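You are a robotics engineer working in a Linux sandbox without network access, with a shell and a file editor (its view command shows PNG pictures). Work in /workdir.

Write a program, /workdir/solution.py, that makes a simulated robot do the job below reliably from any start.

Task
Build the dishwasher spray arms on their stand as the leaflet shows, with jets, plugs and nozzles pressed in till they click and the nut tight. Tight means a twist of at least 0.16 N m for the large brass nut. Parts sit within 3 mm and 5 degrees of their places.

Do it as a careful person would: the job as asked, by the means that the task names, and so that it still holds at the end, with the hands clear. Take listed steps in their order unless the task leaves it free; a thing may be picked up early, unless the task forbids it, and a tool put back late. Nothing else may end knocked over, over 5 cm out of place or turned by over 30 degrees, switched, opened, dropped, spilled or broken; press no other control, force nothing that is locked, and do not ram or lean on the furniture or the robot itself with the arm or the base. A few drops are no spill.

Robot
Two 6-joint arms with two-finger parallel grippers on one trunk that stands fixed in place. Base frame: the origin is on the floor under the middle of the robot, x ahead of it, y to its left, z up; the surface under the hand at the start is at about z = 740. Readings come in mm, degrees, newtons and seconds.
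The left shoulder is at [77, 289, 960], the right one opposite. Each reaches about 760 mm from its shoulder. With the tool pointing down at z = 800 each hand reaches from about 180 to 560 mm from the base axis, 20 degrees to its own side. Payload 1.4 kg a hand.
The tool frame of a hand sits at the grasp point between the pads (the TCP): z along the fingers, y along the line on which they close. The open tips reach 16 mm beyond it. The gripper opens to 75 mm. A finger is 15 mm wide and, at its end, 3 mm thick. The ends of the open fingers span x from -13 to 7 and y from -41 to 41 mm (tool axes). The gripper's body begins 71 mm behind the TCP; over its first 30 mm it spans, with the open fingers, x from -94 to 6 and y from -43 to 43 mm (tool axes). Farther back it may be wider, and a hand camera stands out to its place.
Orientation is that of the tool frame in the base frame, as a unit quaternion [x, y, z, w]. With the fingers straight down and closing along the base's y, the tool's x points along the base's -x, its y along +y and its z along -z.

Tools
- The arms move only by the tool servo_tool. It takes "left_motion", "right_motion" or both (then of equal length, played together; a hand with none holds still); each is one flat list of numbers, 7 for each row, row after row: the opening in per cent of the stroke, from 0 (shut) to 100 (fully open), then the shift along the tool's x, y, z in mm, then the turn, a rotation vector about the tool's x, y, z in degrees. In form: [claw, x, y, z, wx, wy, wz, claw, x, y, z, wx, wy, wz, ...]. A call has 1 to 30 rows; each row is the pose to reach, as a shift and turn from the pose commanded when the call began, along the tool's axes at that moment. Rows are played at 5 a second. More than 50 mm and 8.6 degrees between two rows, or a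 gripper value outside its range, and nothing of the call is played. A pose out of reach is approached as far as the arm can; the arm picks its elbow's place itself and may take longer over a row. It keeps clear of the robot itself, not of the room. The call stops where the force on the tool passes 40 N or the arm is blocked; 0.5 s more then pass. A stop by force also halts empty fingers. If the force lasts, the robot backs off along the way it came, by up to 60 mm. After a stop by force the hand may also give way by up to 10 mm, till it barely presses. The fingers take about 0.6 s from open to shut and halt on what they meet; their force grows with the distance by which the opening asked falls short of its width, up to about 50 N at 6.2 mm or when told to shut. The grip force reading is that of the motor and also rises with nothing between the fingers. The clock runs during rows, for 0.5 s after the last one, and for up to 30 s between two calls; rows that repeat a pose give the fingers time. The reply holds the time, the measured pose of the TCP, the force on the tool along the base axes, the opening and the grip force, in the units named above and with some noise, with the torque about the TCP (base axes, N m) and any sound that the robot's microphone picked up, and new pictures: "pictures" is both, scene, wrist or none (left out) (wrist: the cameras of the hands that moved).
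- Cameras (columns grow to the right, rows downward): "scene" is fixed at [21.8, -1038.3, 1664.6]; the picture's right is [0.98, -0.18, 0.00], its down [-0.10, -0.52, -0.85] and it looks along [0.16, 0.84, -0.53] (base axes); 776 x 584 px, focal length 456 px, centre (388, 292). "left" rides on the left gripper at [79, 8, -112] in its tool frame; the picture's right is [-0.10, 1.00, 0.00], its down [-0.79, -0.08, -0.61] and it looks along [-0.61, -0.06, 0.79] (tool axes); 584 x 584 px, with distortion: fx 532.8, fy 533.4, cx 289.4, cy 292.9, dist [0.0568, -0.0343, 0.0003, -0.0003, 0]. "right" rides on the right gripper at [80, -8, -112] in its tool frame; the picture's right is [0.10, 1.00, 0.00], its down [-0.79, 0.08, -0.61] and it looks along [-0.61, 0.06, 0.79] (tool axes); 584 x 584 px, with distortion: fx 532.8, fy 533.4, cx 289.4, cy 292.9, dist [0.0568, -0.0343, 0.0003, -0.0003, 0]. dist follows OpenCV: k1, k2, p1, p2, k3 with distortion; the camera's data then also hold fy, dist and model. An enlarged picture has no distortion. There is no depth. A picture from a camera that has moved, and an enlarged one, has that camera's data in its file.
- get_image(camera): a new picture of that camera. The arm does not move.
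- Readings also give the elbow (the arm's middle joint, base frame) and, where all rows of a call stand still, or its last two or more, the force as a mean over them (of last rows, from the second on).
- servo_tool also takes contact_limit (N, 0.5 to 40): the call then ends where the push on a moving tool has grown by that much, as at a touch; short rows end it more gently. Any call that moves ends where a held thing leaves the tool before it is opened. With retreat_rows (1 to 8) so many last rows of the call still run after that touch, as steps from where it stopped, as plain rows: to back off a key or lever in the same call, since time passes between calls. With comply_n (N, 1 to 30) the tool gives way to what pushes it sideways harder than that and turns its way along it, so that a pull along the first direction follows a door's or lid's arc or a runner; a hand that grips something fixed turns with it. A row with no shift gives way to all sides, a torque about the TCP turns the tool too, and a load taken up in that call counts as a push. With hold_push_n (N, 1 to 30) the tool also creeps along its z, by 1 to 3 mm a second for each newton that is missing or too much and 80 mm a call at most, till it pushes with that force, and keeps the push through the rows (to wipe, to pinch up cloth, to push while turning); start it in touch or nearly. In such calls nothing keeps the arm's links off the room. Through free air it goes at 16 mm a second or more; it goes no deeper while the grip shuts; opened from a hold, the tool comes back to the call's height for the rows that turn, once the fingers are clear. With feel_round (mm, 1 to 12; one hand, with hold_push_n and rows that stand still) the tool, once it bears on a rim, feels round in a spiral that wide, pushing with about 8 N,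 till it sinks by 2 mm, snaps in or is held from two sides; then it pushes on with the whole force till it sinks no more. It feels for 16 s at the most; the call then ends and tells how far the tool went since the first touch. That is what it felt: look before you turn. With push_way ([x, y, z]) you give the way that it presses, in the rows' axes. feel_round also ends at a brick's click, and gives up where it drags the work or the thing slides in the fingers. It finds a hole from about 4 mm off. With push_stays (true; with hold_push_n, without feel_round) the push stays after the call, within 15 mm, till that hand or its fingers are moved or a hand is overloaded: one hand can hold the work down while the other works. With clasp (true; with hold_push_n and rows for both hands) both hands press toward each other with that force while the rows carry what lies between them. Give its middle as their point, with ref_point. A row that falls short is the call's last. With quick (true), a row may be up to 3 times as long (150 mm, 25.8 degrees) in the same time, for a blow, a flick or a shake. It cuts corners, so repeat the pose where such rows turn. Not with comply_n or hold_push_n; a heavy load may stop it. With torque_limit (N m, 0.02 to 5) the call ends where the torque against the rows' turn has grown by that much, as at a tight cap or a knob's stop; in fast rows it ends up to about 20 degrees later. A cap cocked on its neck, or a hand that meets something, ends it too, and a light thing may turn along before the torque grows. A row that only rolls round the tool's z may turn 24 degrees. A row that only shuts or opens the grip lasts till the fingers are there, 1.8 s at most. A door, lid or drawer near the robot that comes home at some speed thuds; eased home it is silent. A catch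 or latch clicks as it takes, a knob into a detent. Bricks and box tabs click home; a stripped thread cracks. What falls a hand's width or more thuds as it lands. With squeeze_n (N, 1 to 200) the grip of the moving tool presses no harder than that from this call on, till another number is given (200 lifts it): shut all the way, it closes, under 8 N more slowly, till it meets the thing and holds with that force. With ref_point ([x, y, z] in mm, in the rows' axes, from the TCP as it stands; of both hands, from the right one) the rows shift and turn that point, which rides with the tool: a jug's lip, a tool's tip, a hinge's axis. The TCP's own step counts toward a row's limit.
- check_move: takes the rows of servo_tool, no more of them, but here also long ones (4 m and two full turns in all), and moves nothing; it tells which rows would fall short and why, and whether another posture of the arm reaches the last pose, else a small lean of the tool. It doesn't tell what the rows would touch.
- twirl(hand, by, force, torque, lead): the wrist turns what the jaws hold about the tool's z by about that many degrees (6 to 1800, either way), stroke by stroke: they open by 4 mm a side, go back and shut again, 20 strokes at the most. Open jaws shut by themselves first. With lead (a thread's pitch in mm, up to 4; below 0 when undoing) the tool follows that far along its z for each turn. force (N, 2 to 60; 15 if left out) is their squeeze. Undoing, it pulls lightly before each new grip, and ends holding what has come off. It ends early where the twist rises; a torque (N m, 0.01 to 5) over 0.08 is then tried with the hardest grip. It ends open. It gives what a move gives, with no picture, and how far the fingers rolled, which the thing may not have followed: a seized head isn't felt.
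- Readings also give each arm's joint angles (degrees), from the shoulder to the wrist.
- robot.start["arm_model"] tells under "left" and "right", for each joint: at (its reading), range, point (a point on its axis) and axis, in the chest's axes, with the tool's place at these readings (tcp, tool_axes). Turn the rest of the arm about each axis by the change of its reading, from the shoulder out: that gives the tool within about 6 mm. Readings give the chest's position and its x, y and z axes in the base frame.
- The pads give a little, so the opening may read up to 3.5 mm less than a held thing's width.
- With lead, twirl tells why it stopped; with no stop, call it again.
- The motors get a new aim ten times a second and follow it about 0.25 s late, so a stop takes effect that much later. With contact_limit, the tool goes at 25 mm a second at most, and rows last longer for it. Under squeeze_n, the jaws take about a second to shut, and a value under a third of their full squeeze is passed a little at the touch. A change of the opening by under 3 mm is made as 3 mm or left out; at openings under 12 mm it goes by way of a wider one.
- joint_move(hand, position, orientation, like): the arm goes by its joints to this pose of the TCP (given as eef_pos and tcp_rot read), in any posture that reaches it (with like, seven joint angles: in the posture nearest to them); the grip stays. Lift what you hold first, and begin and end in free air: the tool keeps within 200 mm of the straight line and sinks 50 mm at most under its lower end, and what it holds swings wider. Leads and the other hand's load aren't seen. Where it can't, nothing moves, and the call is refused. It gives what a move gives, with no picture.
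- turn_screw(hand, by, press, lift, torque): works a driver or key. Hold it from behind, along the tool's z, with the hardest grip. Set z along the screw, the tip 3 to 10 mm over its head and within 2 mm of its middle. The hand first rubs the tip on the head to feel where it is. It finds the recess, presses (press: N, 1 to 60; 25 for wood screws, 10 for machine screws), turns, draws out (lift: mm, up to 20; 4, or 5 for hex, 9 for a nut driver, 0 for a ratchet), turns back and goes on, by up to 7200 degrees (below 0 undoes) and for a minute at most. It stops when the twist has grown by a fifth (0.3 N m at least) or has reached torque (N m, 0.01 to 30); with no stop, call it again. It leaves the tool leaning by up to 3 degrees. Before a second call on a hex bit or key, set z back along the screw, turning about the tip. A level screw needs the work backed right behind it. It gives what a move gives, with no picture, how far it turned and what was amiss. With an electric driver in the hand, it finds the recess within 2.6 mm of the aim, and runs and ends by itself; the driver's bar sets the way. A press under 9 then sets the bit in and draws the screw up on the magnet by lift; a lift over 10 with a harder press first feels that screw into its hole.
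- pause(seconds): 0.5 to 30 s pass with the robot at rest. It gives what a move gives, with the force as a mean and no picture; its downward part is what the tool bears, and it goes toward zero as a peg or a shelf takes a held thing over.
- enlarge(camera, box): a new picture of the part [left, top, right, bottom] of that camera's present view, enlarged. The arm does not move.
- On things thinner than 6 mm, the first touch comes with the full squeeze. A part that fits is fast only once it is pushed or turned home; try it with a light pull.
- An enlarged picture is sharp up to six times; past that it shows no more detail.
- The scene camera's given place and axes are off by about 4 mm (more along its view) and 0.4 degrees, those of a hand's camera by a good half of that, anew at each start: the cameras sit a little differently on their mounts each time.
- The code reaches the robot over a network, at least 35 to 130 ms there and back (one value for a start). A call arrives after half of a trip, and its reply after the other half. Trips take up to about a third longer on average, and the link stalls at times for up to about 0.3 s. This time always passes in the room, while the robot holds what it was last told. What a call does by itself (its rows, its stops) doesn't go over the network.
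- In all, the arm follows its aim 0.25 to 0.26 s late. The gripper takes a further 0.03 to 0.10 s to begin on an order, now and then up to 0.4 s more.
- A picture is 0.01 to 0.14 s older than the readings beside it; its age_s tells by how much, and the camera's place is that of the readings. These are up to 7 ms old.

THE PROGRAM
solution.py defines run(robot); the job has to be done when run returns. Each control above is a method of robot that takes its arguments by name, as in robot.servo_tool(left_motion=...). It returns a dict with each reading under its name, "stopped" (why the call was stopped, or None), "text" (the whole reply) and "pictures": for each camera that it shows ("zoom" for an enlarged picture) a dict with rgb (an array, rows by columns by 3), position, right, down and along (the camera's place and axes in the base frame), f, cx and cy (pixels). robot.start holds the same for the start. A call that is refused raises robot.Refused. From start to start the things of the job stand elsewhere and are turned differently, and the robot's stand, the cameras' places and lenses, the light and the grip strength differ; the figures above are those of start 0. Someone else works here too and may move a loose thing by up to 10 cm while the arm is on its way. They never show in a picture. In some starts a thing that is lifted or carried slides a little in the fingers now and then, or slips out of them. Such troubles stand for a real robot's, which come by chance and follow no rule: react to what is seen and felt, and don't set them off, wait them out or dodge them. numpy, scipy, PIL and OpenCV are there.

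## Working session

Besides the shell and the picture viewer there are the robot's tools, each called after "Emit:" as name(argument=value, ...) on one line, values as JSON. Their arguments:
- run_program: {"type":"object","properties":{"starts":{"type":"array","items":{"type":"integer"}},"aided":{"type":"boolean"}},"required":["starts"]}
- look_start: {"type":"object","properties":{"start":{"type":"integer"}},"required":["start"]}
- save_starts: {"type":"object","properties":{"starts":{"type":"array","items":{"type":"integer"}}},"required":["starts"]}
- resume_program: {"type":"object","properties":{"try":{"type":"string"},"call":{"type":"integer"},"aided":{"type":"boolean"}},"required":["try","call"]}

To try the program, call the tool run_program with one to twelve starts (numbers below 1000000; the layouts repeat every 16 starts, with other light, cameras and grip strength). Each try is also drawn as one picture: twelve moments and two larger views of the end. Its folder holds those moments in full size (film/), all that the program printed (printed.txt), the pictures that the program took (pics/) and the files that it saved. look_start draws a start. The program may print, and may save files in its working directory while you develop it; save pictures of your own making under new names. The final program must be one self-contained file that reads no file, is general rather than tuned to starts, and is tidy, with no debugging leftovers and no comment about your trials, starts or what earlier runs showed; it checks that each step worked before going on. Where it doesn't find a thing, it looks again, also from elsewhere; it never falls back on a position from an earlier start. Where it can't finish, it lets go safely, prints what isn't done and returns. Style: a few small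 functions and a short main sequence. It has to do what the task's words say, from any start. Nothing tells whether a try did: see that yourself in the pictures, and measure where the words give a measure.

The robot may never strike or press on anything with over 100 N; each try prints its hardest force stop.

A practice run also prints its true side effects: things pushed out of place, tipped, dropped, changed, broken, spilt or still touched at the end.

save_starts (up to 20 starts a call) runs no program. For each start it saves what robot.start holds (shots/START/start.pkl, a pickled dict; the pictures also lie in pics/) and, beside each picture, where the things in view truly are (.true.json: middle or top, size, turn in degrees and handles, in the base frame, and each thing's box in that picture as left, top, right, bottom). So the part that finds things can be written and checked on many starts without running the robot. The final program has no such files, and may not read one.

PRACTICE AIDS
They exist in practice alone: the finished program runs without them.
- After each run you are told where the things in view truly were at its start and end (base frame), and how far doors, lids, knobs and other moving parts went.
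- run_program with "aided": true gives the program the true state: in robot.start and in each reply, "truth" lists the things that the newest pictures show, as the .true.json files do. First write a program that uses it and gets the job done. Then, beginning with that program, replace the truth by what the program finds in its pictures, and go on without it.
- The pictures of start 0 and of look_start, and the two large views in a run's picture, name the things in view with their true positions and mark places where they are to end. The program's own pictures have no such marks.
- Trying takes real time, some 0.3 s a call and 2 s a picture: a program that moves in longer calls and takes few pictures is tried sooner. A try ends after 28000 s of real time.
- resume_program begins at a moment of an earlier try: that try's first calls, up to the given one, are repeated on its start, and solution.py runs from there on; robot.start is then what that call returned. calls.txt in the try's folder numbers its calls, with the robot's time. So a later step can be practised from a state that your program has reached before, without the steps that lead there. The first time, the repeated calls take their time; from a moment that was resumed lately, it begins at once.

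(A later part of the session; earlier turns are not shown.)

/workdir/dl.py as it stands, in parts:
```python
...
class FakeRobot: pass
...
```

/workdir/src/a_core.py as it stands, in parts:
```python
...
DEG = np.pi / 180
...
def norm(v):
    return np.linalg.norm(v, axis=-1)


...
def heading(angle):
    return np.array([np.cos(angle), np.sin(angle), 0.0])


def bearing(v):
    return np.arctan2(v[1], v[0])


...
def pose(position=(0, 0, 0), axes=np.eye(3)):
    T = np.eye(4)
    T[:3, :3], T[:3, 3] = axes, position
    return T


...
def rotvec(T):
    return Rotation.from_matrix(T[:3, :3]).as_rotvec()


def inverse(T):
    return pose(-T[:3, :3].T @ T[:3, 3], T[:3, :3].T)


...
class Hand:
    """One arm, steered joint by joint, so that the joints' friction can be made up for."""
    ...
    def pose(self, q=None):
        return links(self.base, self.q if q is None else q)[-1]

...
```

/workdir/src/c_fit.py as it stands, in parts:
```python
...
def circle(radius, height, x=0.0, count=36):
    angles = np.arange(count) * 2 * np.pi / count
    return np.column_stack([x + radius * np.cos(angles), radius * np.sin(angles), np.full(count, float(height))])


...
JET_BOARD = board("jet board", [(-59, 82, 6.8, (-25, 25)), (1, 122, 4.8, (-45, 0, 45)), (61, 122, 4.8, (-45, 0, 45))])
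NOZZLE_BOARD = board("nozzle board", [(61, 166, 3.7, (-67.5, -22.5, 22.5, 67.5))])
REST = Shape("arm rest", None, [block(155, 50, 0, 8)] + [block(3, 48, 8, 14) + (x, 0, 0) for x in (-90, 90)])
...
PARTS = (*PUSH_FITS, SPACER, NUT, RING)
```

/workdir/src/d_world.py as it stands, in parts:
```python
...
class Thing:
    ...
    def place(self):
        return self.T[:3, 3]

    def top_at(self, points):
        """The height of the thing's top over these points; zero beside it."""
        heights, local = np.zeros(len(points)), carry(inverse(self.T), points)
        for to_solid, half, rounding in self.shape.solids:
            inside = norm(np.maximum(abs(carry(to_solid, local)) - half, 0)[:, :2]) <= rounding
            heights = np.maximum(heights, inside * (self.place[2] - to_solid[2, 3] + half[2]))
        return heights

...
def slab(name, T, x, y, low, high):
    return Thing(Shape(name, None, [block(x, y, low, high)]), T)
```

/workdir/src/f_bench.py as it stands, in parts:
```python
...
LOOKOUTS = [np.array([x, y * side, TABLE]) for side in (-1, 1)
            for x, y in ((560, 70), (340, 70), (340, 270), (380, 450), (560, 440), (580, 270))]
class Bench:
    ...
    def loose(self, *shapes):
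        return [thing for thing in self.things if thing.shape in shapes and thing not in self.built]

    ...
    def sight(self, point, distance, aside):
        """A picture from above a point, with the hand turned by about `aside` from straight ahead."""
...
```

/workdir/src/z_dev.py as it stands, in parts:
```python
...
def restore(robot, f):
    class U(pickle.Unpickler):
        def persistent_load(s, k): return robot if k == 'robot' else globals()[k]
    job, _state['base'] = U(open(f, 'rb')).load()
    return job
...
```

```bash
cd /workdir; timeout 300 python q2b.py 040_start60:4:plug 040_start61:3:plug 040_start64:4:jet 040_start57:2:jet 040_start57:2:plug 040_start58:3:jet 2>&1 | cut -c1-200; cat q24.py
```

```text
040_start60 455 red  -136 tip [-6.24  0.11 -8.79] rel tilt [ 0.1  -0.17] slip [-0.08  0.1  -0.05] bar [-4.05  0.68] 0.66 0.65
040_start60 470 red  -136 tip [-0.73 -0.17 -8.61] rel tilt [1.94 0.18] slip [-0.18  0.12  0.06] bar [-4.02  0.69] 0.66 0.66
040_start60 524 red  -136 tip [-0.49  0.09 -8.18] rel tilt [ 0.07 -0.96] slip [-0.16  0.07  0.1 ] bar [-4.53  0.57] 0.64 0.64
040_start60 539 red  -136 tip [-6.71  0.07 -8.8 ] rel tilt [0.32 0.29] slip [-0.16  0.09  0.08] bar [-4.06  0.7 ] 0.65 0.66
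040_start61 412 red  -136 tip [-5.07  0.64 -2.22] rel tilt [  2.16 -11.51] slip [-0.07 -0.02  0.1 ] bar [-3.03  8.44] 0.75 0.73
040_start61 432 red  -136 tip [-5.    0.68 -2.22] rel tilt [2.18 0.21] slip [-0.07 -0.03  0.11] bar [-3.43 -2.62] 0.74 0.76
040_start61 494 red  -136 tip [-4.58  1.65 -3.04] rel tilt [  2.52 -14.14] slip [ 0.03 -0.04 -0.09] bar [-2.8 11.9] 0.78 0.76
040_start64 333 blue 42 tip [-0.29 -0.16 -7.61] rel tilt [ 2.37 -0.35] slip [-0.01  0.02 -0.  ] bar [ 2.97 -0.85] 0.83 0.63
040_start64 362 blue 42 tip [-0.28 -0.1  -7.9 ] rel tilt [ 1.19 -1.25] slip [-0.04  0.    0.05] bar [ 2.96 -0.7 ] 0.83 0.62
040_start64 386 blue 42 tip [-0.28 -0.26 -7.43] rel tilt [2.37 1.06] slip [-0.12  0.05  0.18] bar [ 3.29 -1.6 ] 0.82 0.61
040_start64 418 blue 42 tip [ 0.2   0.11 -6.82] rel tilt [ 3.31 -1.27] slip [-0.04  0.02  0.03] bar [0.43 0.6 ] 0.83 0.54
040_start57 181 blue 106 tip [ 0.88 -2.07 -0.51] rel tilt [-1.56  0.9 ] slip [-0.08 -0.    0.16] bar [ 5.33 -2.49] 0.66 0.83
040_start57 201 blue 106 tip [ 2.28  6.79 -0.79] rel tilt [-2.68 -2.53] slip [-0.33 -0.15  0.84] bar [3.44 2.19] 0.68 0.55
040_start57 438 red  136 tip [ 3.69  0.12 -1.09] rel tilt [-3.16  1.05] slip [-0.25  0.03  0.15] bar [4.2  0.18] 0.7 0.74
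040_start57 458 red  136 tip [ 4.3  -0.48 -3.45] rel tilt [-3.46 -1.54] slip [-0.26 -0.05  0.18] bar [3.82 1.96] 0.68 0.75
040_start58 139 blue 106 tip [ 0.05 -0.43 -7.47] rel tilt [-0.85  2.75] slip [0.04 0.05 0.1 ] bar [ 4.78 -2.51] 0.79 0.81
040_start58 206 blue 106 tip [ 0.28 -0.58 -7.84] rel tilt [-0.42  2.24] slip [-0.02 -0.07  0.2 ] bar [ 4.8  -2.64] 0.79 0.82
040_start58 270 blue 106 tip [ 0.51 -0.8  -8.04] rel tilt [-2.08  2.77] slip [-0.19 -0.11  0.55] bar [ 4.74 -1.79] 0.78 0.78
exec(open('dl.py').read())
rows=[]
for d in sorted(sum([glob.glob('runs/%s*'%r) for r in sys.argv[1:]],[])):
    L=open(d+'/notes.txt').read().split('\n')
    T={pickle.load(open(f,'rb'))['call']:f for f in sorted(glob.glob(d+'/views/*.pkl'))}
    for i,l in enumerate(L):
        if 'landing' in l: call=int(l[1:].split()[0])
        if ' push 7' in l:
            j=i
            while j<len(L)-1 and (' push ' in L[j] or 'TEXT' in L[j] or 'STOP' in L[j]): j+=1
            ok='snap' in ''.join(L[i-1:j+1])
            dep=[float(re.search(r'push \d+ \[(.*?)\]',x).group(1).split()[2]) for x in L[i:j] if ' push ' in x]
            t=pickle.load(open(T[call],'rb')); (pn,P),(an,A)=t['tag']
            part={s.name:s for s in PUSH_FITS}[pn]; arm={s.name:s for s in (WASH_ARM,RINSE_ARM)}[an]
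            tip=carry(P,UP*part.bottom); hole=min(arm.holes,key=lambda h:norm(carry(A,h[0])-tip))[0]
            H=inverse(t['tool'])@P
            low=carry(inverse(H),[(-4.5,0,13.1),(7,0,12.9)])
            rows.append((pn[:4],round(low[0,2],1),abs(hole[0]),'+' if ok else '-',low[0,:].round(1),low[1].round(1),round(np.arctan2(*-H[[0,2],2])/DEG),round(half_turn(bearing(t['tool'][:3,1])-bearing(A[:3,0]))/DEG),dep,d[-2:],call))
for r in sorted(rows,key=lambda r:r[:3]):
    if r[2]!=120: print(*r)
```

```bash
cd /workdir; grep -h "TEXT" runs/040*/notes.txt runs/039*/notes.txt | sed 's/^\[[^]]*\] //' | sed 's/[0-9.-]\+/N/g' | sort | uniq -c | sort -rn | head -20; grep -c "out of reach" runs/040*/notes.txt; grep -h "STOP" runs/040*/notes.txt | sed 's/^\[[^]]*\] //' | sed 's/[0-9.-]\+/N/g' | sort | uniq -c; grep -n "TROUBLE" runs/040_start5[69]/notes.txt runs/040_start6[2345]/notes.txt | cut -c1-140
```

```text
     67 TEXT heard: snap
     12 TEXT left hand out of reach, approached as far as the arm can: row N (row N: joint N at its end (N is at the shoulder); short by N mm and N degrees)
     10 TEXT left hand out of reach, approached as far as the arm can: row N (row N: the arm would meet the robot's body; short by N mm and N degrees)
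      6 TEXT the left forearm leant on something, up to N N
      5 TEXT left hand out of reach, approached as far as the arm can: row N (row N: the arm can't take that pose from this posture; short by N mm and N degrees)
      4 TEXT right hand out of reach, approached as far as the arm can: row N (row N: the arm would meet the other arm; short by N mm and N degrees)
      3 TEXT heard: thud
      1 TEXT stopped in row N (left hand): the held thing left the tool; the commanded pose is now the measured one
      1 TEXT stopped in row N (left hand): the arm was blocked; the commanded pose is now the measured one
      1 TEXT stopped in row N (left hand): the arm was blocked (hand on something outside); the commanded pose is now the measured one
      1 TEXT heard: pop
runs/040_start56/notes.txt:9
runs/040_start57/notes.txt:0
runs/040_start58/notes.txt:0
runs/040_start59/notes.txt:29
runs/040_start60/notes.txt:0
runs/040_start61/notes.txt:0
runs/040_start62/notes.txt:2
runs/040_start63/notes.txt:0
runs/040_start64/notes.txt:0
runs/040_start65/notes.txt:0
runs/040_start66/notes.txt:0
runs/040_start67/notes.txt:0
      1 STOP stopped in row N (left hand): the arm was blocked; the commanded pose is now the measured one
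      1 STOP stopped in row N (left hand): the held thing left the tool; the commanded pose is now the measured one
runs/040_start56/notes.txt:141:[217 616s] TROUBLE the steel wash arm is not where it was
runs/040_start56/notes.txt:149:[221 642s] TROUBLE the steel wash arm is not where it was
runs/040_start56/notes.txt:157:[225 667s] TROUBLE the steel wash arm is not where it was
runs/040_start56/notes.txt:223:[310 883s] TROUBLE the place of the blue jet is out of reach
runs/040_start56/notes.txt:229:[312 889s] TROUBLE the place of the blue jet is out of reach
runs/040_start56/notes.txt:235:[314 894s] TROUBLE the place of the blue jet is out of reach
runs/040_start56/notes.txt:241:[316 900s] TROUBLE the place of the blue jet is out of reach
runs/040_start56/notes.txt:247:[318 905s] TROUBLE the place of the blue jet is out of reach
runs/040_start56/notes.txt:253:[319 910s] TROUBLE the place of the blue jet is out of reach
runs/040_start56/notes.txt:259:[321 916s] TROUBLE the place of the blue jet is out of reach
runs/040_start56/notes.txt:274:    note('TROUBLE', trouble); count_trouble()  #D
runs/040_start56/notes.txt:277:    if _state['troubles'] > TROUBLES: raise KeyboardInterrupt('too many troubles')
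runs/040_start59/notes.txt:116:[202 541s] TROUBLE the blue jet cannot be brought over its hole
runs/040_start59/notes.txt:159:[266 668s] TROUBLE the blue jet cannot be brought over its hole
runs/040_start59/notes.txt:202:[329 817s] TROUBLE the blue jet cannot be brought over its hole
runs/040_start59/notes.txt:248:[398 965s] TROUBLE the blue jet cannot be brought over its hole
runs/040_start59/notes.txt:291:[461 1108s] TROUBLE the blue jet cannot be brought over its hole
runs/040_start59/notes.txt:337:[530 1218s] TROUBLE the left arm was stopped in row 1 (left hand): the held thing left the tool; the commande
runs/040_start59/notes.txt:355:[565 1266s] TROUBLE the left arm cannot reach that far
runs/040_start59/notes.txt:366:[572 1283s] TROUBLE the blue jet is not where it was
runs/040_start59/notes.txt:388:[598 1340s] TROUBLE the steel wash arm was not seen on the stand
runs/040_start59/notes.txt:407:[613 1382s] TROUBLE the blue jet is not where it was
runs/040_start59/notes.txt:424:    note('TROUBLE', trouble); count_trouble()  #D
runs/040_start59/notes.txt:427:    if _state['troubles'] > TROUBLES: raise KeyboardInterrupt('too many troubles')
runs/040_start62/notes.txt:128:[204 577s] TROUBLE the fingers missed the blue jet
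runs/040_start62/notes.txt:137:[221 605s] TROUBLE the fingers missed the blue jet
runs/040_start62/notes.txt:146:[238 631s] TROUBLE the fingers missed the blue jet
runs/040_start62/notes.txt:155:[255 662s] TROUBLE the fingers missed the blue jet
runs/040_start62/notes.txt:168:[276 700s] TROUBLE the fingers missed the blue jet
runs/040_start62/notes.txt:177:[292 724s] TROUBLE the fingers missed the blue jet
runs/040_start62/notes.txt:190:[313 761s] TROUBLE the fingers missed the blue jet
runs/040_start62/notes.txt:199:[330 787s] TROUBLE the fingers missed the blue jet
runs/040_start62/notes.txt:212:[351 822s] TROUBLE the fingers missed the blue jet
runs/040_start62/notes.txt:221:[368 848s] TROUBLE the fingers missed the blue jet
runs/040_start62/notes.txt:237:    note('TROUBLE', trouble); count_trouble()  #D
runs/040_start62/notes.txt:240:    if _state['troubles'] > TROUBLES: raise KeyboardInterrupt('too many troubles')
runs/040_start63/notes.txt:101:[159 522s] TROUBLE the blue jet is not where it was
runs/040_start63/notes.txt:406:[650 1553s] TROUBLE the yellow nozzle is not held properly
runs/040_start63/notes.txt:443:[701 1671s] TROUBLE a yellow nozzle does not click in
runs/040_start63/notes.txt:480:[753 1795s] TROUBLE a yellow nozzle does not click in
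runs/040_start63/notes.txt:517:[807 1925s] TROUBLE a yellow nozzle does not click in
runs/040_start63/notes.txt:563:[868 2061s] TROUBLE a yellow nozzle does not click in
runs/040_start63/notes.txt:602:[939 2211s] TROUBLE a yellow nozzle does not click in
runs/040_start63/notes.txt:649:[1013 2390s] TROUBLE a yellow nozzle does not click in
runs/040_start64/notes.txt:79:[125 511s] TROUBLE the blue jet is not where it was
runs/040_start64/notes.txt:225:[347 1021s] TROUBLE the steel wash arm is not where it was
runs/040_start64/notes.txt:243:[366 1087s] TROUBLE the steel wash arm is not where it was
runs/040_start64/notes.txt:267:[395 1180s] TROUBLE the steel wash arm is not where it was
runs/040_start64/notes.txt:291:[422 1258s] TROUBLE the steel wash arm is not where it was
runs/040_start64/notes.txt:312:[447 1328s] TROUBLE the steel wash arm is not where it was
runs/040_start64/notes.txt:398:[565 1614s] TROUBLE a red plug does not click in
runs/040_start64/notes.txt:412:[585 1651s] TROUBLE no place was found for the red plug
runs/040_start64/notes.txt:418:[587 1658s] TROUBLE no place was found for the red plug
runs/040_start64/notes.txt:424:[589 1665s] TROUBLE no place was found for the red plug
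runs/040_start64/notes.txt:439:    note('TROUBLE', trouble); count_trouble()  #D
runs/040_start64/notes.txt:442:    if _state['troubles'] > TROUBLES: raise KeyboardInterrupt('too many troubles')
runs/040_start65/notes.txt:13:[54 297s] TROUBLE no place was found to look from
runs/040_start65/notes.txt:23:[78 393s] TROUBLE no place was found to look from
runs/040_start65/notes.txt:33:[102 465s] TROUBLE no place was found to look from
runs/040_start65/notes.txt:43:[126 535s] TROUBLE no place was found to look from
runs/040_start65/notes.txt:53:[150 598s] TROUBLE no place was found to look from
```

```bash
cd /workdir; sed -n '/===== 2 /,160p' runs/040_start56/notes.txt | cut -c1-190 | grep -v "colours\| load " | head -100
```

```text
[77 312s] ===== 2 drawing the stand within reach cpu 47
[77 312s] CHECKPOINT 03 call 77
[77 312s] ===== 3 the lower ring cpu 47
[77 313s] direct white ring [ 415.53 -170.29  745.56] 1.71 left
[79 322s] refit white ring [ 414.15 -168.71  745.48] [-1.37  1.58 -0.08] [0.98 1.15 1.76] 0.69
[86 329s] gripped left 0.38 34.6 [0.4  0.35 0.33]
[88 334s] setting left 0.12 47.97
[94 347s] entered [ 1.48 -0.03  4.26] [1.3, -0.6, 2.8]
[95 353s] down [-0.07  0.44 47.2 ] [0.2, 0.5, 2.3]
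[98 359s] seated [-1.84  1.1  -2.89] [0. 0. 1.] 0.52
[98 359s] TRUTH armstand [657, 105, 812] y7 t0; bearring [656, 104, 785] y109 t0; bearring [592, -305, 753] y-103 t0;
[98 359s] CHECKPOINT 04 call 98
[98 359s] ===== 4 the wash arm cpu 48
[98 359s] direct steel wash arm [487.06  50.86 764.15] 1.09 left
[100 364s] refit steel wash arm [487.24  50.19 764.06] [ 0.18 -0.67 -0.09] [0.17 1.15 0.3 ] 0.61
[106 371s] gripped left 1.0 39.5 [ 0.54 -0.14  0.69]
[108 375s] setting left 0.67 45.08
[112 391s] entered [ 0.41 -0.23  4.84] [0.3, -0.8, 1.5]
[113 395s] down [ 0.83 -0.33 63.83] [0.7, -0.6, 0.6]
[116 400s] seated [ 2.06 -0.   -3.56] [ 0.01 -0.    1.  ] 0.49
[116 400s] TRUTH armstand [657, 105, 812] y7 t0; washarm [658, 105, 801] y-40 t0; rinsarm [424, 55, 762] y-95 t0;
[116 400s] CHECKPOINT 05 call 116
[116 400s] ===== 5 jet 1 cpu 50
[116 400s] holes [7.   7.   7.   1.02 7.   1.01]
[116 400s] direct blue jet [506.49 408.54 755.81] 1.52 left
[119 408s] refit blue jet [508.17 408.46 754.61] [ 1.68 -0.08 -1.2 ] [-0.05 -0.44  0.12] 0.76
[127 416s] gripped left 0.68 14.6 [-0.11 -0.18 -0.68]
[129 420s] setting left 1.06 -45.67
[132 432s] measure [ 0.75 -2.73 17.74] [4.57 0.09] [ 1.92 -0.28 -2.69] 139.8 1 0.83
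[132 432s] landing 5.94 16.78
[137 440s] measure [-2.15 -0.21  6.99] [5.   0.21] [ 1.86 -0.27 -2.7 ] 139.7 1 0.78
[137 440s] landing 0.29 6.01
[140 445s] measure [-0.74  0.12  4.17] [5.65 0.17] [ 2.41 -0.18 -2.66] 139.9 1 0.79
[140 445s] landing 0.48 3.74
[142 451s] push 7 [-2.75  0.43 -9.84] [-2.3, 1.3, 7.4] 14.6
[143 453s] push 13 [ -3.52   0.14 -12.67] [-1.0, 1.3, 14.1] 14.6
[144 456s] push 17 [ -4.04   0.71 -14.53] [-0.3, 0.2, 19.0] 14.6
[145 459s] push 21 [ -5.11   2.11 -17.66] [-2.3, 0.0, 23.9] 14.6
[150 469s] measure [ 1.73  8.85 19.  ] [-0.18  0.13] [ 1.71 -1.5  -2.49] 134.1 1 0.7
[150 469s] landing 12.23 18.06
[155 476s] measure [-1.04 -0.09  3.14] [ 4.14 -0.42] [ 1.2  -1.44 -2.49] 134.1 1 0.73
[155 476s] landing 0.38 2.16
[157 482s] push 7 [ -1.79  -1.03 -12.34] [-0.2, 0.5, 6.8] 14.6
[158 484s] push 13 [ -2.72  -1.44 -17.88] [0.7, 0.1, 13.2] 14.6
[159 487s] TEXT heard: snap
[159 487s] push 17 [ -3.78  -2.1  -23.52] [-0.1, 0.4, 17.8] 14.4
[162 492s] CHECKPOINT 06 call 162
[162 492s] ===== 6 jet 2 cpu 53
[162 493s] holes [7 7 7 7 7] -120 [7.   7.   0.88 7.   0.57]
[162 493s] swing 134.07 14.07
[166 508s] angle steel wash arm 67.33 [ 1.72  0.33 -3.56] 0.76
[166 508s] swing 67.33 14.07
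[170 519s] angle steel wash arm 50.95 [ 1.91 -0.11 -3.55] 0.73
[170 519s] swing 50.95 14.07
[174 532s] angle steel wash arm 23.53 [ 1.8   0.12 -2.39] 0.79
[174 532s] swing 23.53 14.07
[178 541s] angle steel wash arm 17.47 [ 1.7   0.08 -2.37] 0.79
[178 541s] swing 17.47 14.07
[178 541s] holes [7.   7.   0.7  7.   0.63]
[178 541s] direct blue jet [538.38 297.42 755.78] 1.42 left
[180 545s] refit blue jet [537.74 296.04 753.99] [-0.64 -1.39 -1.79] [ 0.71 -0.2  -0.02] 0.63
[190 554s] gripped left 0.7 14.2 [-0.3  -0.1   0.45]
[192 557s] setting left 0.5 -45.54
[194 565s] measure [ 0.06 -2.47 22.31] [-4.41 -0.19] [ 2.07 -0.8  -6.52] 16.9 1 0.54
[194 565s] landing 5.42 20.75
[196 569s] measure [ 0.82 -0.5   6.1 ] [-3.83 -0.26] [ 1.87 -0.89 -6.57] 16.9 1 0.56
[196 569s] landing 0.47 4.05
[198 573s] push 7 [-1.39  1.29 -8.65] [-1.0, 0.9, 7.1] 14.2
[199 576s] TEXT heard: snap
[199 576s] push 13 [ -1.81   3.04 -16.87] [-0.1, 0.0, 13.3] 14.2
[202 582s] CHECKPOINT 07 call 202
[202 582s] ===== 7 jet 3 cpu 58
[202 583s] holes [7.   7.   0.71 7.  ]
[202 583s] direct blue jet [622.26 409.39 755.76] 2.65 left
[205 589s] refit blue jet [621.79 410.59 752.62] [-0.47  1.2  -3.14] [-0.18 -0.14 -0.45] 0.82
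[212 597s] gripped left 1.07 14.2 [ 1.27 -0.22  0.81]
[214 601s] setting left 0.66 -43.26
[217 616s] measure [-2.79 -4.6  19.87] [-4.38 -0.08] [ 1.81  0.37 -2.2 ] 16.0 9 0.38
[217 616s] TROUBLE the steel wash arm is not where it was
[219 627s] find stand 0.54
[219 628s] angle steel wash arm 16.08 [ 0.29 -0.02 -1.57] 0.81
[219 628s] holes [7.   7.   0.74 7.  ]
[219 628s] setting left 0.64 -43.06
[221 642s] measure [-1.1  -4.8  20.38] [-4.65 -0.42] [ 1.07  0.39 -3.26] 16.0 9 0.37
[221 642s] TROUBLE the steel wash arm is not where it was
[223 655s] find stand 0.49
[223 655s] angle steel wash arm 16.08 [ 0.21 -0.03 -1.56] 0.78
[223 655s] holes [7.   7.   0.75 7.  ]
[223 655s] setting left 0.64 -43.04
[225 667s] measure [-3.57 -2.7  17.69] [-4.44 -0.54] [ 1.    0.22 -2.51] 15.9 9 0.37
[225 667s] TROUBLE the steel wash arm is not where it was
[227 679s] find stand 0.59
[227 680s] angle steel wash arm 16.11 [ 0.18 -0.07 -1.21] 0.82
```

```bash
cd /workdir; cat runs/040_start65/notes.txt | cut -c1-160 | head -16; sed -n '120,137p' runs/040_start62/notes.txt | cut -c1-200; cat vs.py; cat dl.py | head -40
```

```text
[0 0s] ===== 0 calibrating at the leaflet cpu 0
[30 167s] CHECKPOINT 01 call 30
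[30 167s] ===== 1 finding the parts cpu 30
[33 192s] identify blue jet [642.71 168.09 747.28] [-0.72 -0.69 -0.  ] 0.62
[38 204s] identify white ring [ 516.42 -259.64  753.33] [-0.    0.01  1.  ] 0.76
[41 218s] identify yellow nozzle [ 413.79 -423.73  748.24] [ 0.5  -0.87 -0.01] 0.75
[42 226s] identify white ring [ 377.94 -244.23  749.13] [-0.03  0.03  1.  ] 0.78
[45 238s] identify brass nut [ 564.46 -449.1   748.66] [0.01 0.   1.  ] 0.59
[46 249s] identify yellow nozzle [ 470.48 -440.12  748.26] [-0.27  0.96 -0.01] 0.77
[47 261s] identify yellow nozzle [ 512.1  -352.28  754.93] [-0.13  0.99 -0.01] 0.79
[53 283s] identify yellow nozzle [ 641.49 -287.38  746.6 ] [-0.82  0.57  0.  ] 0.69
[54 294s] identify orange spacer [ 458.39 -323.42  765.16] [-0.01  0.02  1.  ] 0.64
[54 297s] TROUBLE no place was found to look from
[57 307s] identify blue jet [644.76 167.12 746.24] [-0.72 -0.69 -0.  ] 0.61
[62 320s] identify white ring [ 518.9  -261.29  751.79] [ 0.02 -0.    1.  ] 0.8
[65 330s] identify yellow nozzle [ 413.67 -423.22  748.97] [ 0.5  -0.87 -0.01] 0.77
[182 549s] load blue jet [ 2.16 -4.05  9.74] [ 0.95  0.45 -1.21] [ 0.82 -1.19 -2.86] 0.59 1 20.5
[189 561s] identify blue jet [333.5  -96.94 761.23] [-0.98  0.22  0.01] 0.84
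[189 561s] anchor blue jet [ 333.75 -101.92  758.41] -2.83 [ 0.86 -2.9   0.  ] 0.41
[189 561s] direct blue jet [ 333.75 -101.92  758.41] 0.85 left
[191 566s] refit blue jet [332.97 -96.77 761.04] [-0.78  5.15  2.63] [-0.11  0.47  0.62] 0.85
[192 567s] TEXT left hand out of reach, approached as far as the arm can: row 1 (row 1: the arm would meet the robot's body; short by 39.0 mm and 4.0 degrees)
[194 568s] TEXT left hand out of reach, approached as far as the arm can: row 1 (row 1: the arm would meet the robot's body; short by 12.0 mm and 1.0 degrees)
[202 575s] gripped left 55.2 0.0 [ 13.08 -23.59 104.16]
[204 577s] TROUBLE the fingers missed the blue jet
[206 581s] find stand 0.51
[206 582s] angle steel wash arm 128.5 [-0.91  0.32  0.17] 0.8
[206 582s] colours [1. 1.] [0. 0.]
[206 582s] holes [0.67 0.53 0.96 7.  ]
[206 582s] direct blue jet [427.17 340.63 756.55] inf None
[206 585s] detour [427.17 340.63 756.55] 1.55 0.53 left [334.43 -92.22 771.27]
[208 590s] refit blue jet [427.81 340.76 757.67] [0.64 0.12 1.12] [-1.03 -3.28 -0.14] 0.83
[219 602s] gripped left 48.05 0.0 [ 7.59 -6.11 97.12]
[221 605s] TROUBLE the fingers missed the blue jet
import sys,glob,pickle,cv2,numpy as np
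# vs.py RUN from_call to_call cols size : annotated views by call number
d=sorted(glob.glob('/workdir/runs/%s*'%sys.argv[1]))[0]; a,b,c,s=map(int,sys.argv[2:6])
fs=[f for f in sorted(glob.glob(d+'/views/*.jpg')) if a<=pickle.load(open(f[:-4]+'.pkl','rb'))['call']<=b]
if len(sys.argv)>6: fs=[fs[int(i)] for i in sys.argv[6:]]
ims=[cv2.resize(cv2.imread(f),(s,s),interpolation=cv2.INTER_AREA) for f in fs]
while len(ims)%c: ims.append(ims[0]*0)
cv2.imwrite('/workdir/v/m.png',np.vstack([np.hstack(ims[i:i+c]) for i in range(0,len(ims),c)]))
import sys,glob
for _f in [x[13:-3] for x in sorted(glob.glob('/workdir/src/?_*.py'))]:
    try: exec(compile(open('/workdir/src/%s.py'%_f).read(),'/workdir/src/%s.py'%_f,'exec'))
    except FileNotFoundError: pass
class FakeRobot: pass
def fakehands(n=0):
    r=FakeRobot(); r.start=pickle.load(open('/workdir/shots/%d/start.pkl'%(n%16),'rb'))
    return {k:Hand(r,k) for k in('left','right')}
def loadrun(d):
    H=fakehands(int(d.split('start')[1].strip('/')))
    V=[loadview(f) for f in sorted(glob.glob(d+'/views/*.png'))]
    for v in V: v.hand=H[v.name]
    try:
        for h,(o,m) in zip(H.values(),pickle.load(open(d+'/cal.pkl','rb'))): h.offsets,h.mount=o,m
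    except FileNotFoundError: pass
    return H,V
def tile(ims,c,s,out='v/m.png'):
    ims=[cv2.resize(i,(s,s),interpolation=cv2.INTER_AREA) for i in ims]
    while len(ims)%c: ims.append(ims[0]*0)
    cv2.imwrite(out,np.vstack([np.hstack(ims[i:i+c]) for i in range(0,len(ims),c)])[...,::-1])
def gn(f,v,it=8,sc=2):
    for i in range(it):
        r=f(v); J=np.array([(f(v+1e-4*e)-r)/1e-4 for e in np.eye(len(v))]).T
        w=1/np.sqrt(1+(r/(sc if i>2 else 30))**2)
        v=v-np.linalg.lstsq(J*w[:,None],r*w,rcond=None)[0]
    return v
def grav(h,q):
    C=links(h.base,q); pts=[(C[2][:3,3]*.5+C[1][:3,3]*.5,1.2,2),(C[2][:3,3]*.5+C[3][:3,3]*.5,1.0,3),(C[4][:3,3],.45,4),((C[6]@[-44,0,-130,1])[:3],.4,5),((C[6]@[-30,0,-90,1])[:3],.7,6)]
    return np.array([sum(np.cross((p-C[j][:3,3])/1000,[0,0,-9.81*m])@C[j][:3,JOINT_AXES[j]] for p,m,n in pts if j<n) for j in range(6)])
SH={'jet':JET,'plug':PLUG,'nozzle':NOZZLE,'spacer':SPACER,'ring':RING,'nut':NUT}
def shapeof(t):
    if 'board' in t['name']: return None
    for k in SH:
        if t['name'].endswith(k): return SH[k]
def loadcal(d):
    H,V=loadrun(d); hs,reads,pl,spots=pickle.load(open(d+'/cal2.pkl','rb'))
    for h,(o,m,b) in zip(H.values(),hs): h.offsets,h.mount,h.base=o,m,b
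    for v,r in zip(V,reads): v.read=r; v.locate()
    return H,V,pickle.load(open(d+'/things.pkl','rb'))
def tagof(v): return v.tag if isinstance(v.tag,str) else v.tag['name']
```

```bash
cd /workdir; cat > q30.py <<'E'
exec(open('dl.py').read())
for s in (65,64,63):
    b=restore(FakeRobot(),'runs/040_start%d/cp_01.pkl'%s)[0]
    print(s,b.leaflet.T[:3].round(2))
    for h in b.hands: print(h.name,h.offsets/DEG,h.base,(inverse(h.given_mount)@h.mount)[:3,3],rotvec(inverse(h.given_mount)@h.mount)/DEG)
E
timeout 100 python q30.py; python vs.py 040_start56 194 226 3 500; cp v/m.png v/m1.png; python vs.py 040_start64 345 450 5 380 
```

```text
65 [[  0.51  -0.06   0.86 775.55]
 [ -0.03  -1.    -0.05  90.05]
 [  0.86   0.    -0.51 858.16]]
left [-0.1   0.66 -0.16 -1.04  0.02 -0.23] [ 58.17 301.3  969.21] [-1.15  3.99 -2.5 ] [0.11 0.22 0.04]
right [-0.12  0.33 -0.12 -2.48  0.06  0.71] [  51.87 -301.71  965.65] [-1.91 -1.03 -3.83] [ 0.15 -0.04 -0.  ]
64 [[  0.51   0.03   0.86 725.29]
 [  0.01  -1.     0.02  60.76]
 [  0.86   0.    -0.52 854.39]]
left [ 0.32  0.46  0.4  -1.64 -2.96 -1.5 ] [ 60.08 310.51 967.16] [-1.29 -1.69  1.11] [-0.03  0.22  0.05]
right [-0.15  0.22  0.03  4.6   0.41 -0.11] [  81.16 -298.82  961.51] [-1.03 -0.5   5.27] [ 0.26 -0.14 -0.04]
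63 [[  0.51  -0.     0.86 738.85]
 [ -0.    -1.    -0.    70.67]
 [  0.86   0.    -0.51 861.4 ]]
left [ 0.41 -0.    0.47 -2.01 -1.54 -0.82] [ 57.16 303.36 965.54] [0.16 1.3  4.06] [-0.01 -0.01 -0.02]
right [ 0.06  0.33  0.13 -0.34 -0.41 -4.21] [  61.31 -295.86  966.88] [-0.91 -0.45  1.84] [ 0.13 -0.45 -0.03]
```

View /workdir/v/m1.png

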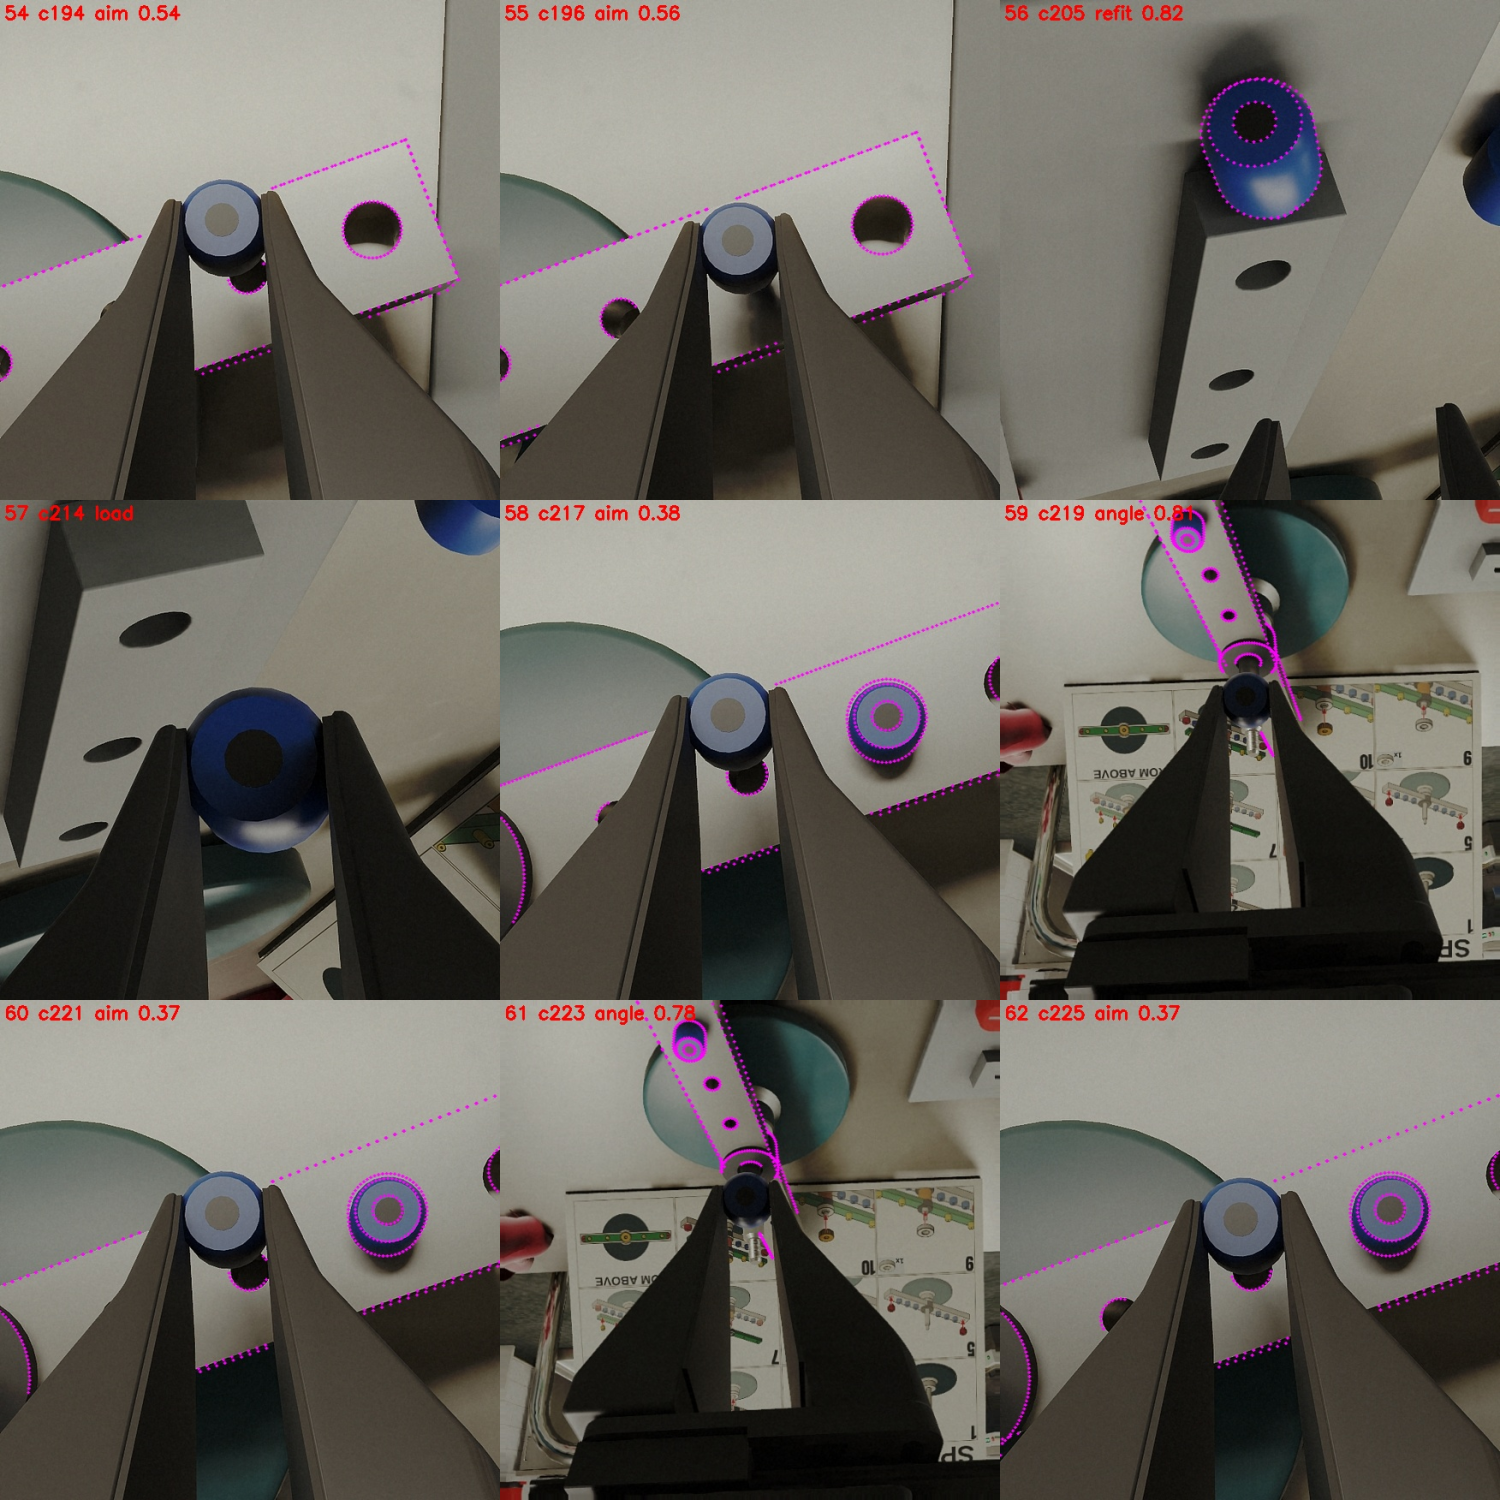

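View /workdir/v/m.png

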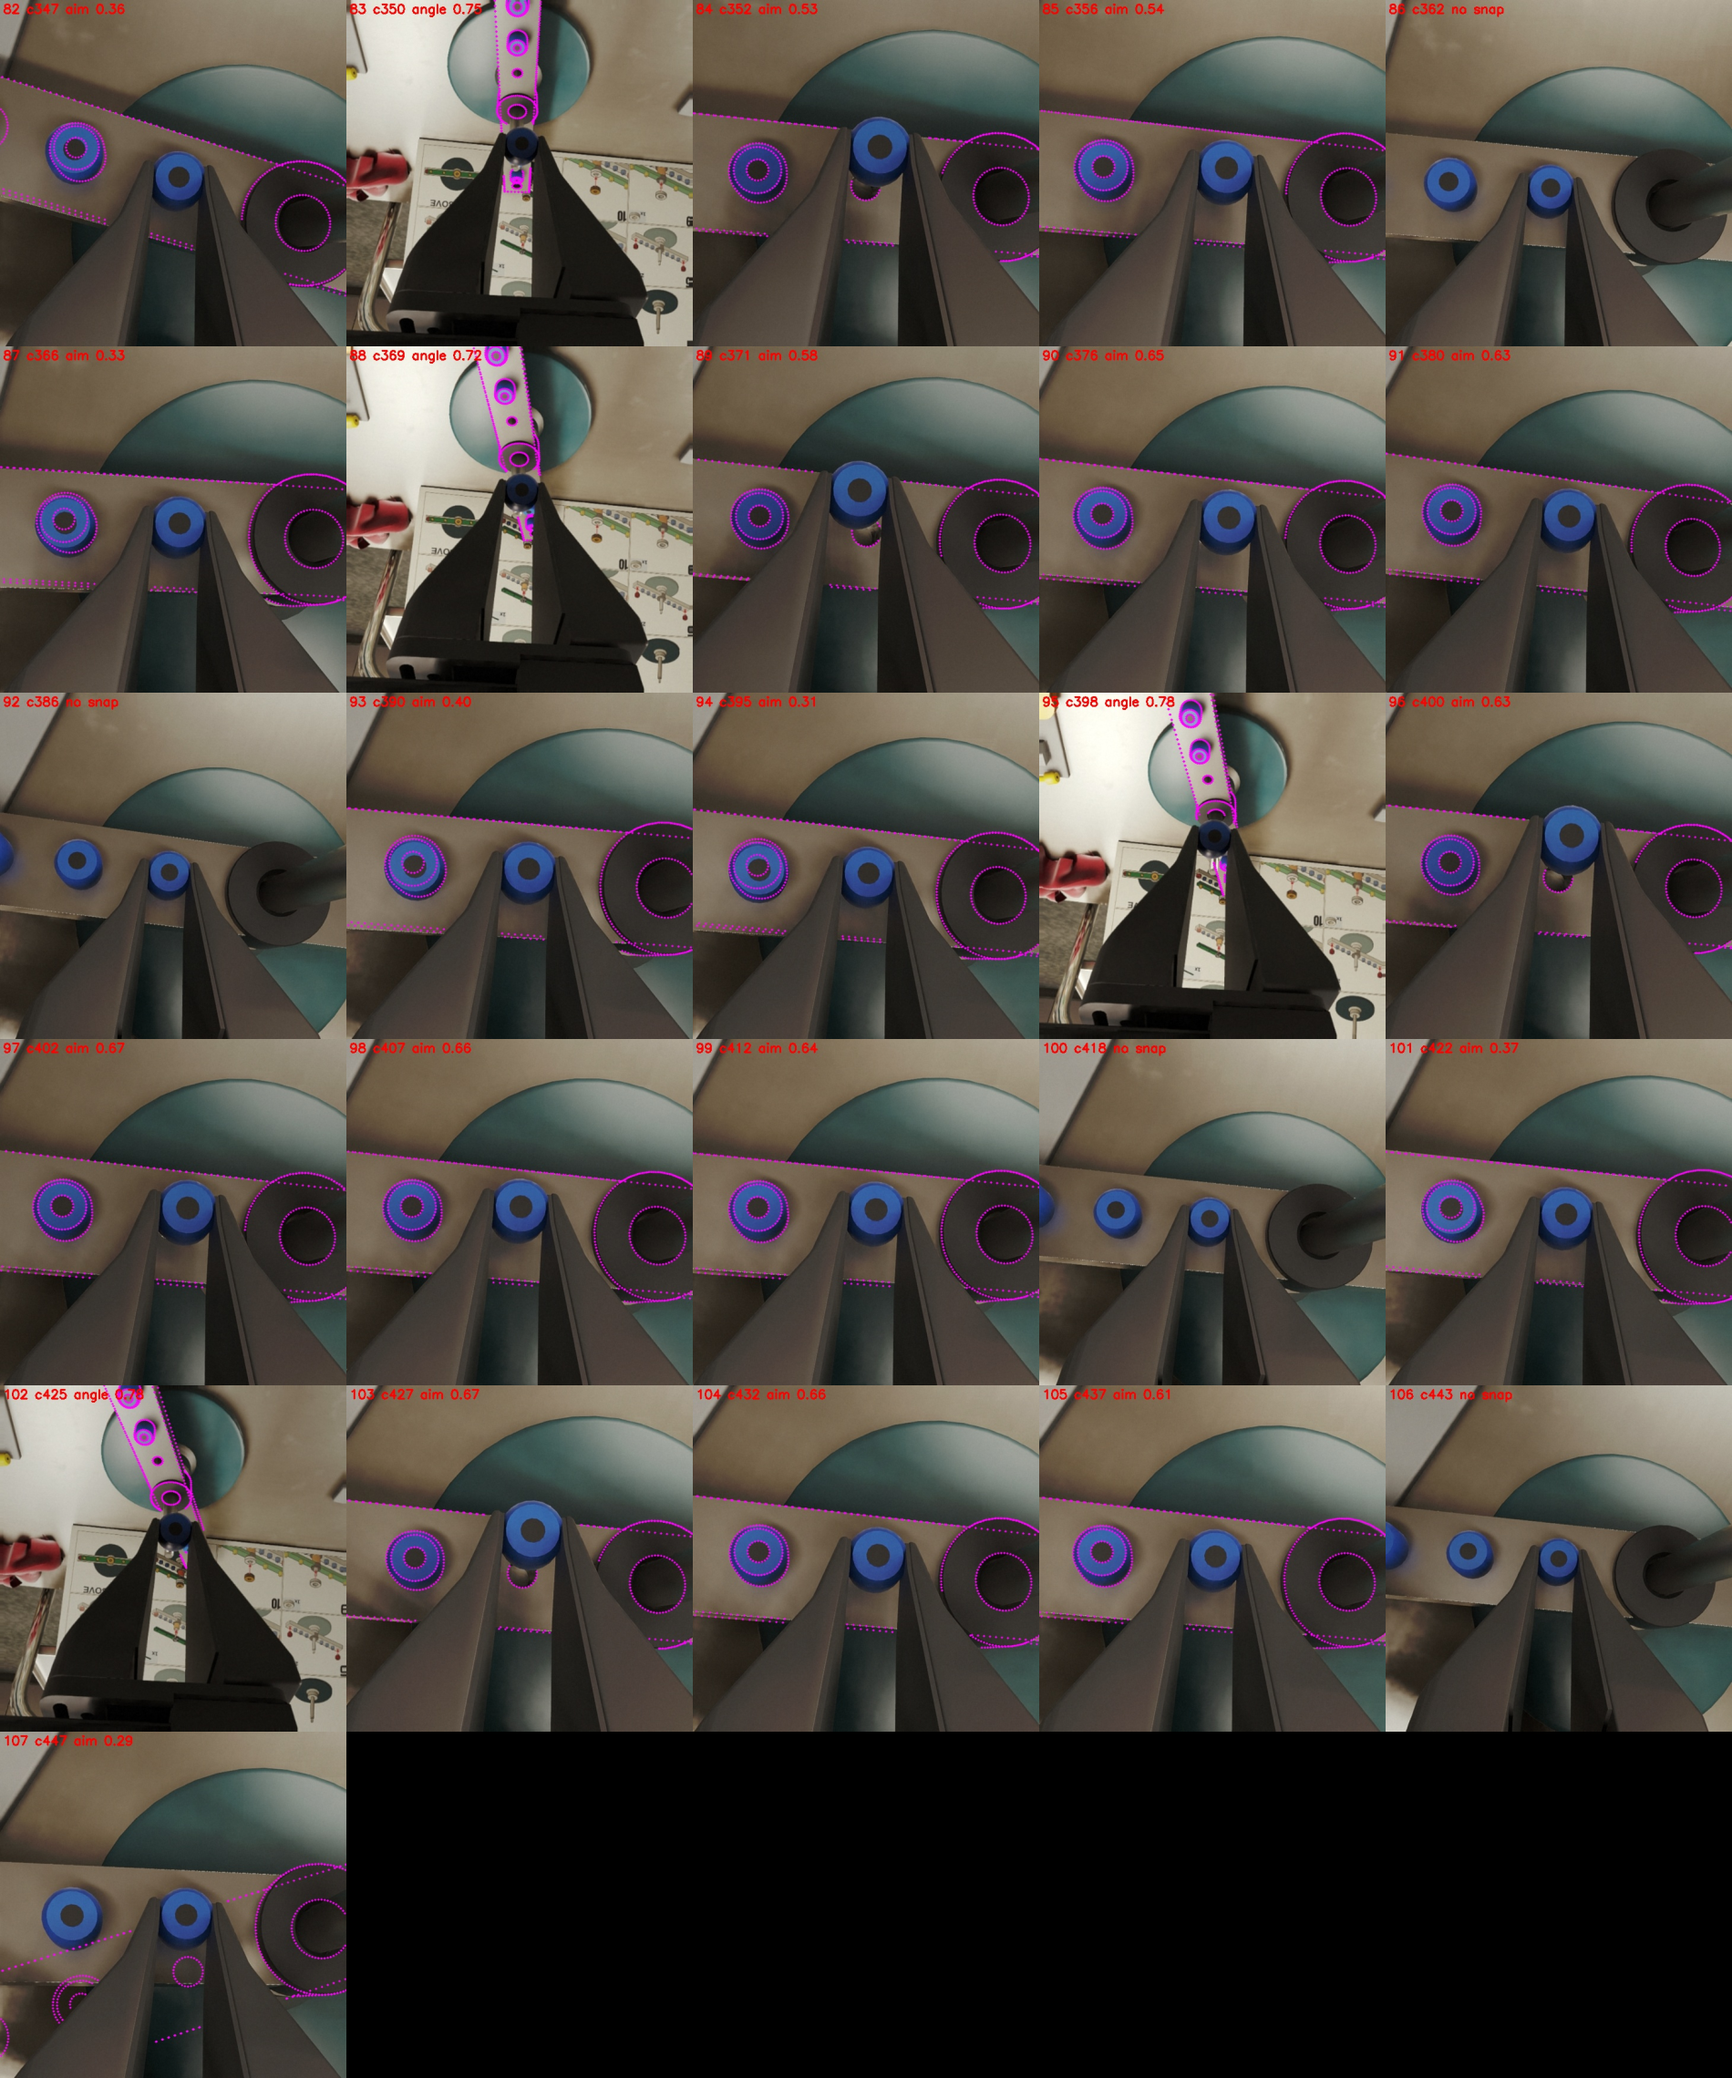

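```bash
cd /workdir; cat > q30.py <<'E'
exec(open('dl.py').read())
def note(*a): print(*a)
b=restore(FakeRobot(),'runs/040_start65/cp_01.pkl')[0]
b.things=[b.table,b.leaflet,slab("not yet seen", b.table.T, 900, 900, 0, 155)]
def travel(h,q,g=None): print('  ok',h.name,(q/DEG).round(),h.pose(q)[:3,3].round())
b.travel=travel
Hand.picture=lambda s:None
for p in LOOKOUTS:
    for d in (370,330,400):
        try: b.sight(p,d,1.3); break
        except Trouble as t: print(p,d,t)
b=restore(FakeRobot(),'runs/040_start56/cp_02.pkl')[0]
stand=b.stand; hand=min(b.hands, key=lambda hand: norm(stand.place - hand.base))
print(stand.place,hand.base,norm((stand.place - hand.base)[:2]))
for way in (38,30,20,12):
    print(way,[t.shape.name for t in b.loose(REST, JET_BOARD, NOZZLE_BOARD, *PARTS) if t.top_at(stand.place + heading(np.pi) * way + circle(82, 0, count=90)).any()])
for t in b.things: print(t.shape.name,t.place.round(),round(bearing(t.T[:3,0])/DEG))
E
timeout 100 python q30.py; grep -h "draw" runs/040_start66/notes.txt runs/040_start5[78]/notes.txt | cut -c1-150
```

```text
  ok right [ 31.  34. -17.  60.  -7.  28.] [427. -79. 930.]
  ok right [49. 16.  4. 69. -5. 78.] [251. -27. 950.]
  ok right [-7.  6. 16. 72. 15. 77.] [ 333. -250.  971.]
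  ok right [-14.  14.   6.  69.  -5.  78.] [ 379. -351.  950.]
  ok right [ -3.  36. -21.  67. -13.  56.] [ 490. -326.  930.]
  ok right [10. 27. -7. 57. -7. 28.] [ 452. -231.  930.]
[560.  70. 740.] 370 no place was found to look from
[560.  70. 740.] 330 no place was found to look from
  ok left [-32.  27. -10.  61.   7. -29.] [404.  86. 949.]
  ok left [-30.  21.  -2.  74. -15. -80.] [318.  56. 970.]
  ok left [  6.   4.  19.  71. -15. -77.] [329. 246. 970.]
  ok left [ 35.  19.   1.  73. -15. -80.] [383. 424. 970.]
  ok left [ 16.  40. -31.  76.  -0.   1.] [460. 421. 948.]
  ok left [ -2.  41. -32.  76.  -0.   1.] [479. 284. 948.]
[656.22 106.81 740.  ] [ 63.13 301.77 966.32] 624.3149269047009
38 ['blue jet']
30 ['blue jet']
20 ['blue jet']
12 ['blue jet']
table [600.   0. 740.] 0
leaflet [828. 110. 852.] 0
yellow nozzle [ 436. -230.  747.] 56
white ring [ 416. -170.  746.] 3
yellow nozzle [ 531. -370.  747.] 129
yellow nozzle [ 485. -365.  747.] -145
white ring [ 592. -305.  753.] -3
yellow nozzle [ 616. -201.  755.] -136
orange spacer [ 434. -286.  755.] 0
blue jet [538. 297. 756.] 90
red plug [478. 261. 763.] -3
blue jet [506. 409. 756.] -47
blue jet [458. 380. 748.] -34
blue jet [622. 409. 756.] -150
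blue jet [679. 375. 748.] -6
blue jet [450. 311. 746.] -159
red plug [576. 258. 763.] 2
stand [656. 107. 740.] 1
green rinse arm [424.  56. 762.] 85
steel wash arm [487.  51. 764.] 85
jet board [566. 330. 740.] -89
nozzle board [ 591. -235.  740.] -95
arm rest [457.  54. 739.] 85
[77 302s] ===== 2 drawing the stand within reach cpu 45
[80 313s] draw 3.0 [-0.95 -0.49  0.24] [14.1, -4.4, -0.2] 13.8
[81 315s] draw 4.5 [-1.38 -1.28  0.04] [15.9, -6.2, -0.7] 13.8
[82 317s] draw 6.0 [-2.59 -1.72 -0.14] [18.0, -6.8, 0.4] 13.8
[83 319s] draw 7.5 [-4.34 -2.44 -0.56] [19.4, -6.0, -0.4] 13.4
[84 322s] draw 9.0 [-5.28 -3.15 -1.07] [19.9, -4.8, -0.1] 13.4
[85 324s] draw 10.5 [-6.59 -3.7  -1.6 ] [18.9, -4.4, -0.6] 13.4
[86 326s] draw 12.0 [-8.35 -4.71 -1.79] [20.3, -4.3, -0.3] 13.4
[87 328s] draw 13.5 [-9.73 -5.18 -2.54] [18.0, -3.5, 0.5] 13.4
[88 330s] draw 15.0 [-11.88  -5.69  -3.4 ] [18.5, -1.2, -0.2] 13.4
[93 345s] drawn 11.79 [-7.76 -0.78  0.  ]
[78 309s] ===== 2 drawing the stand within reach cpu 44
[74 315s] ===== 2 drawing the stand within reach cpu 49
```

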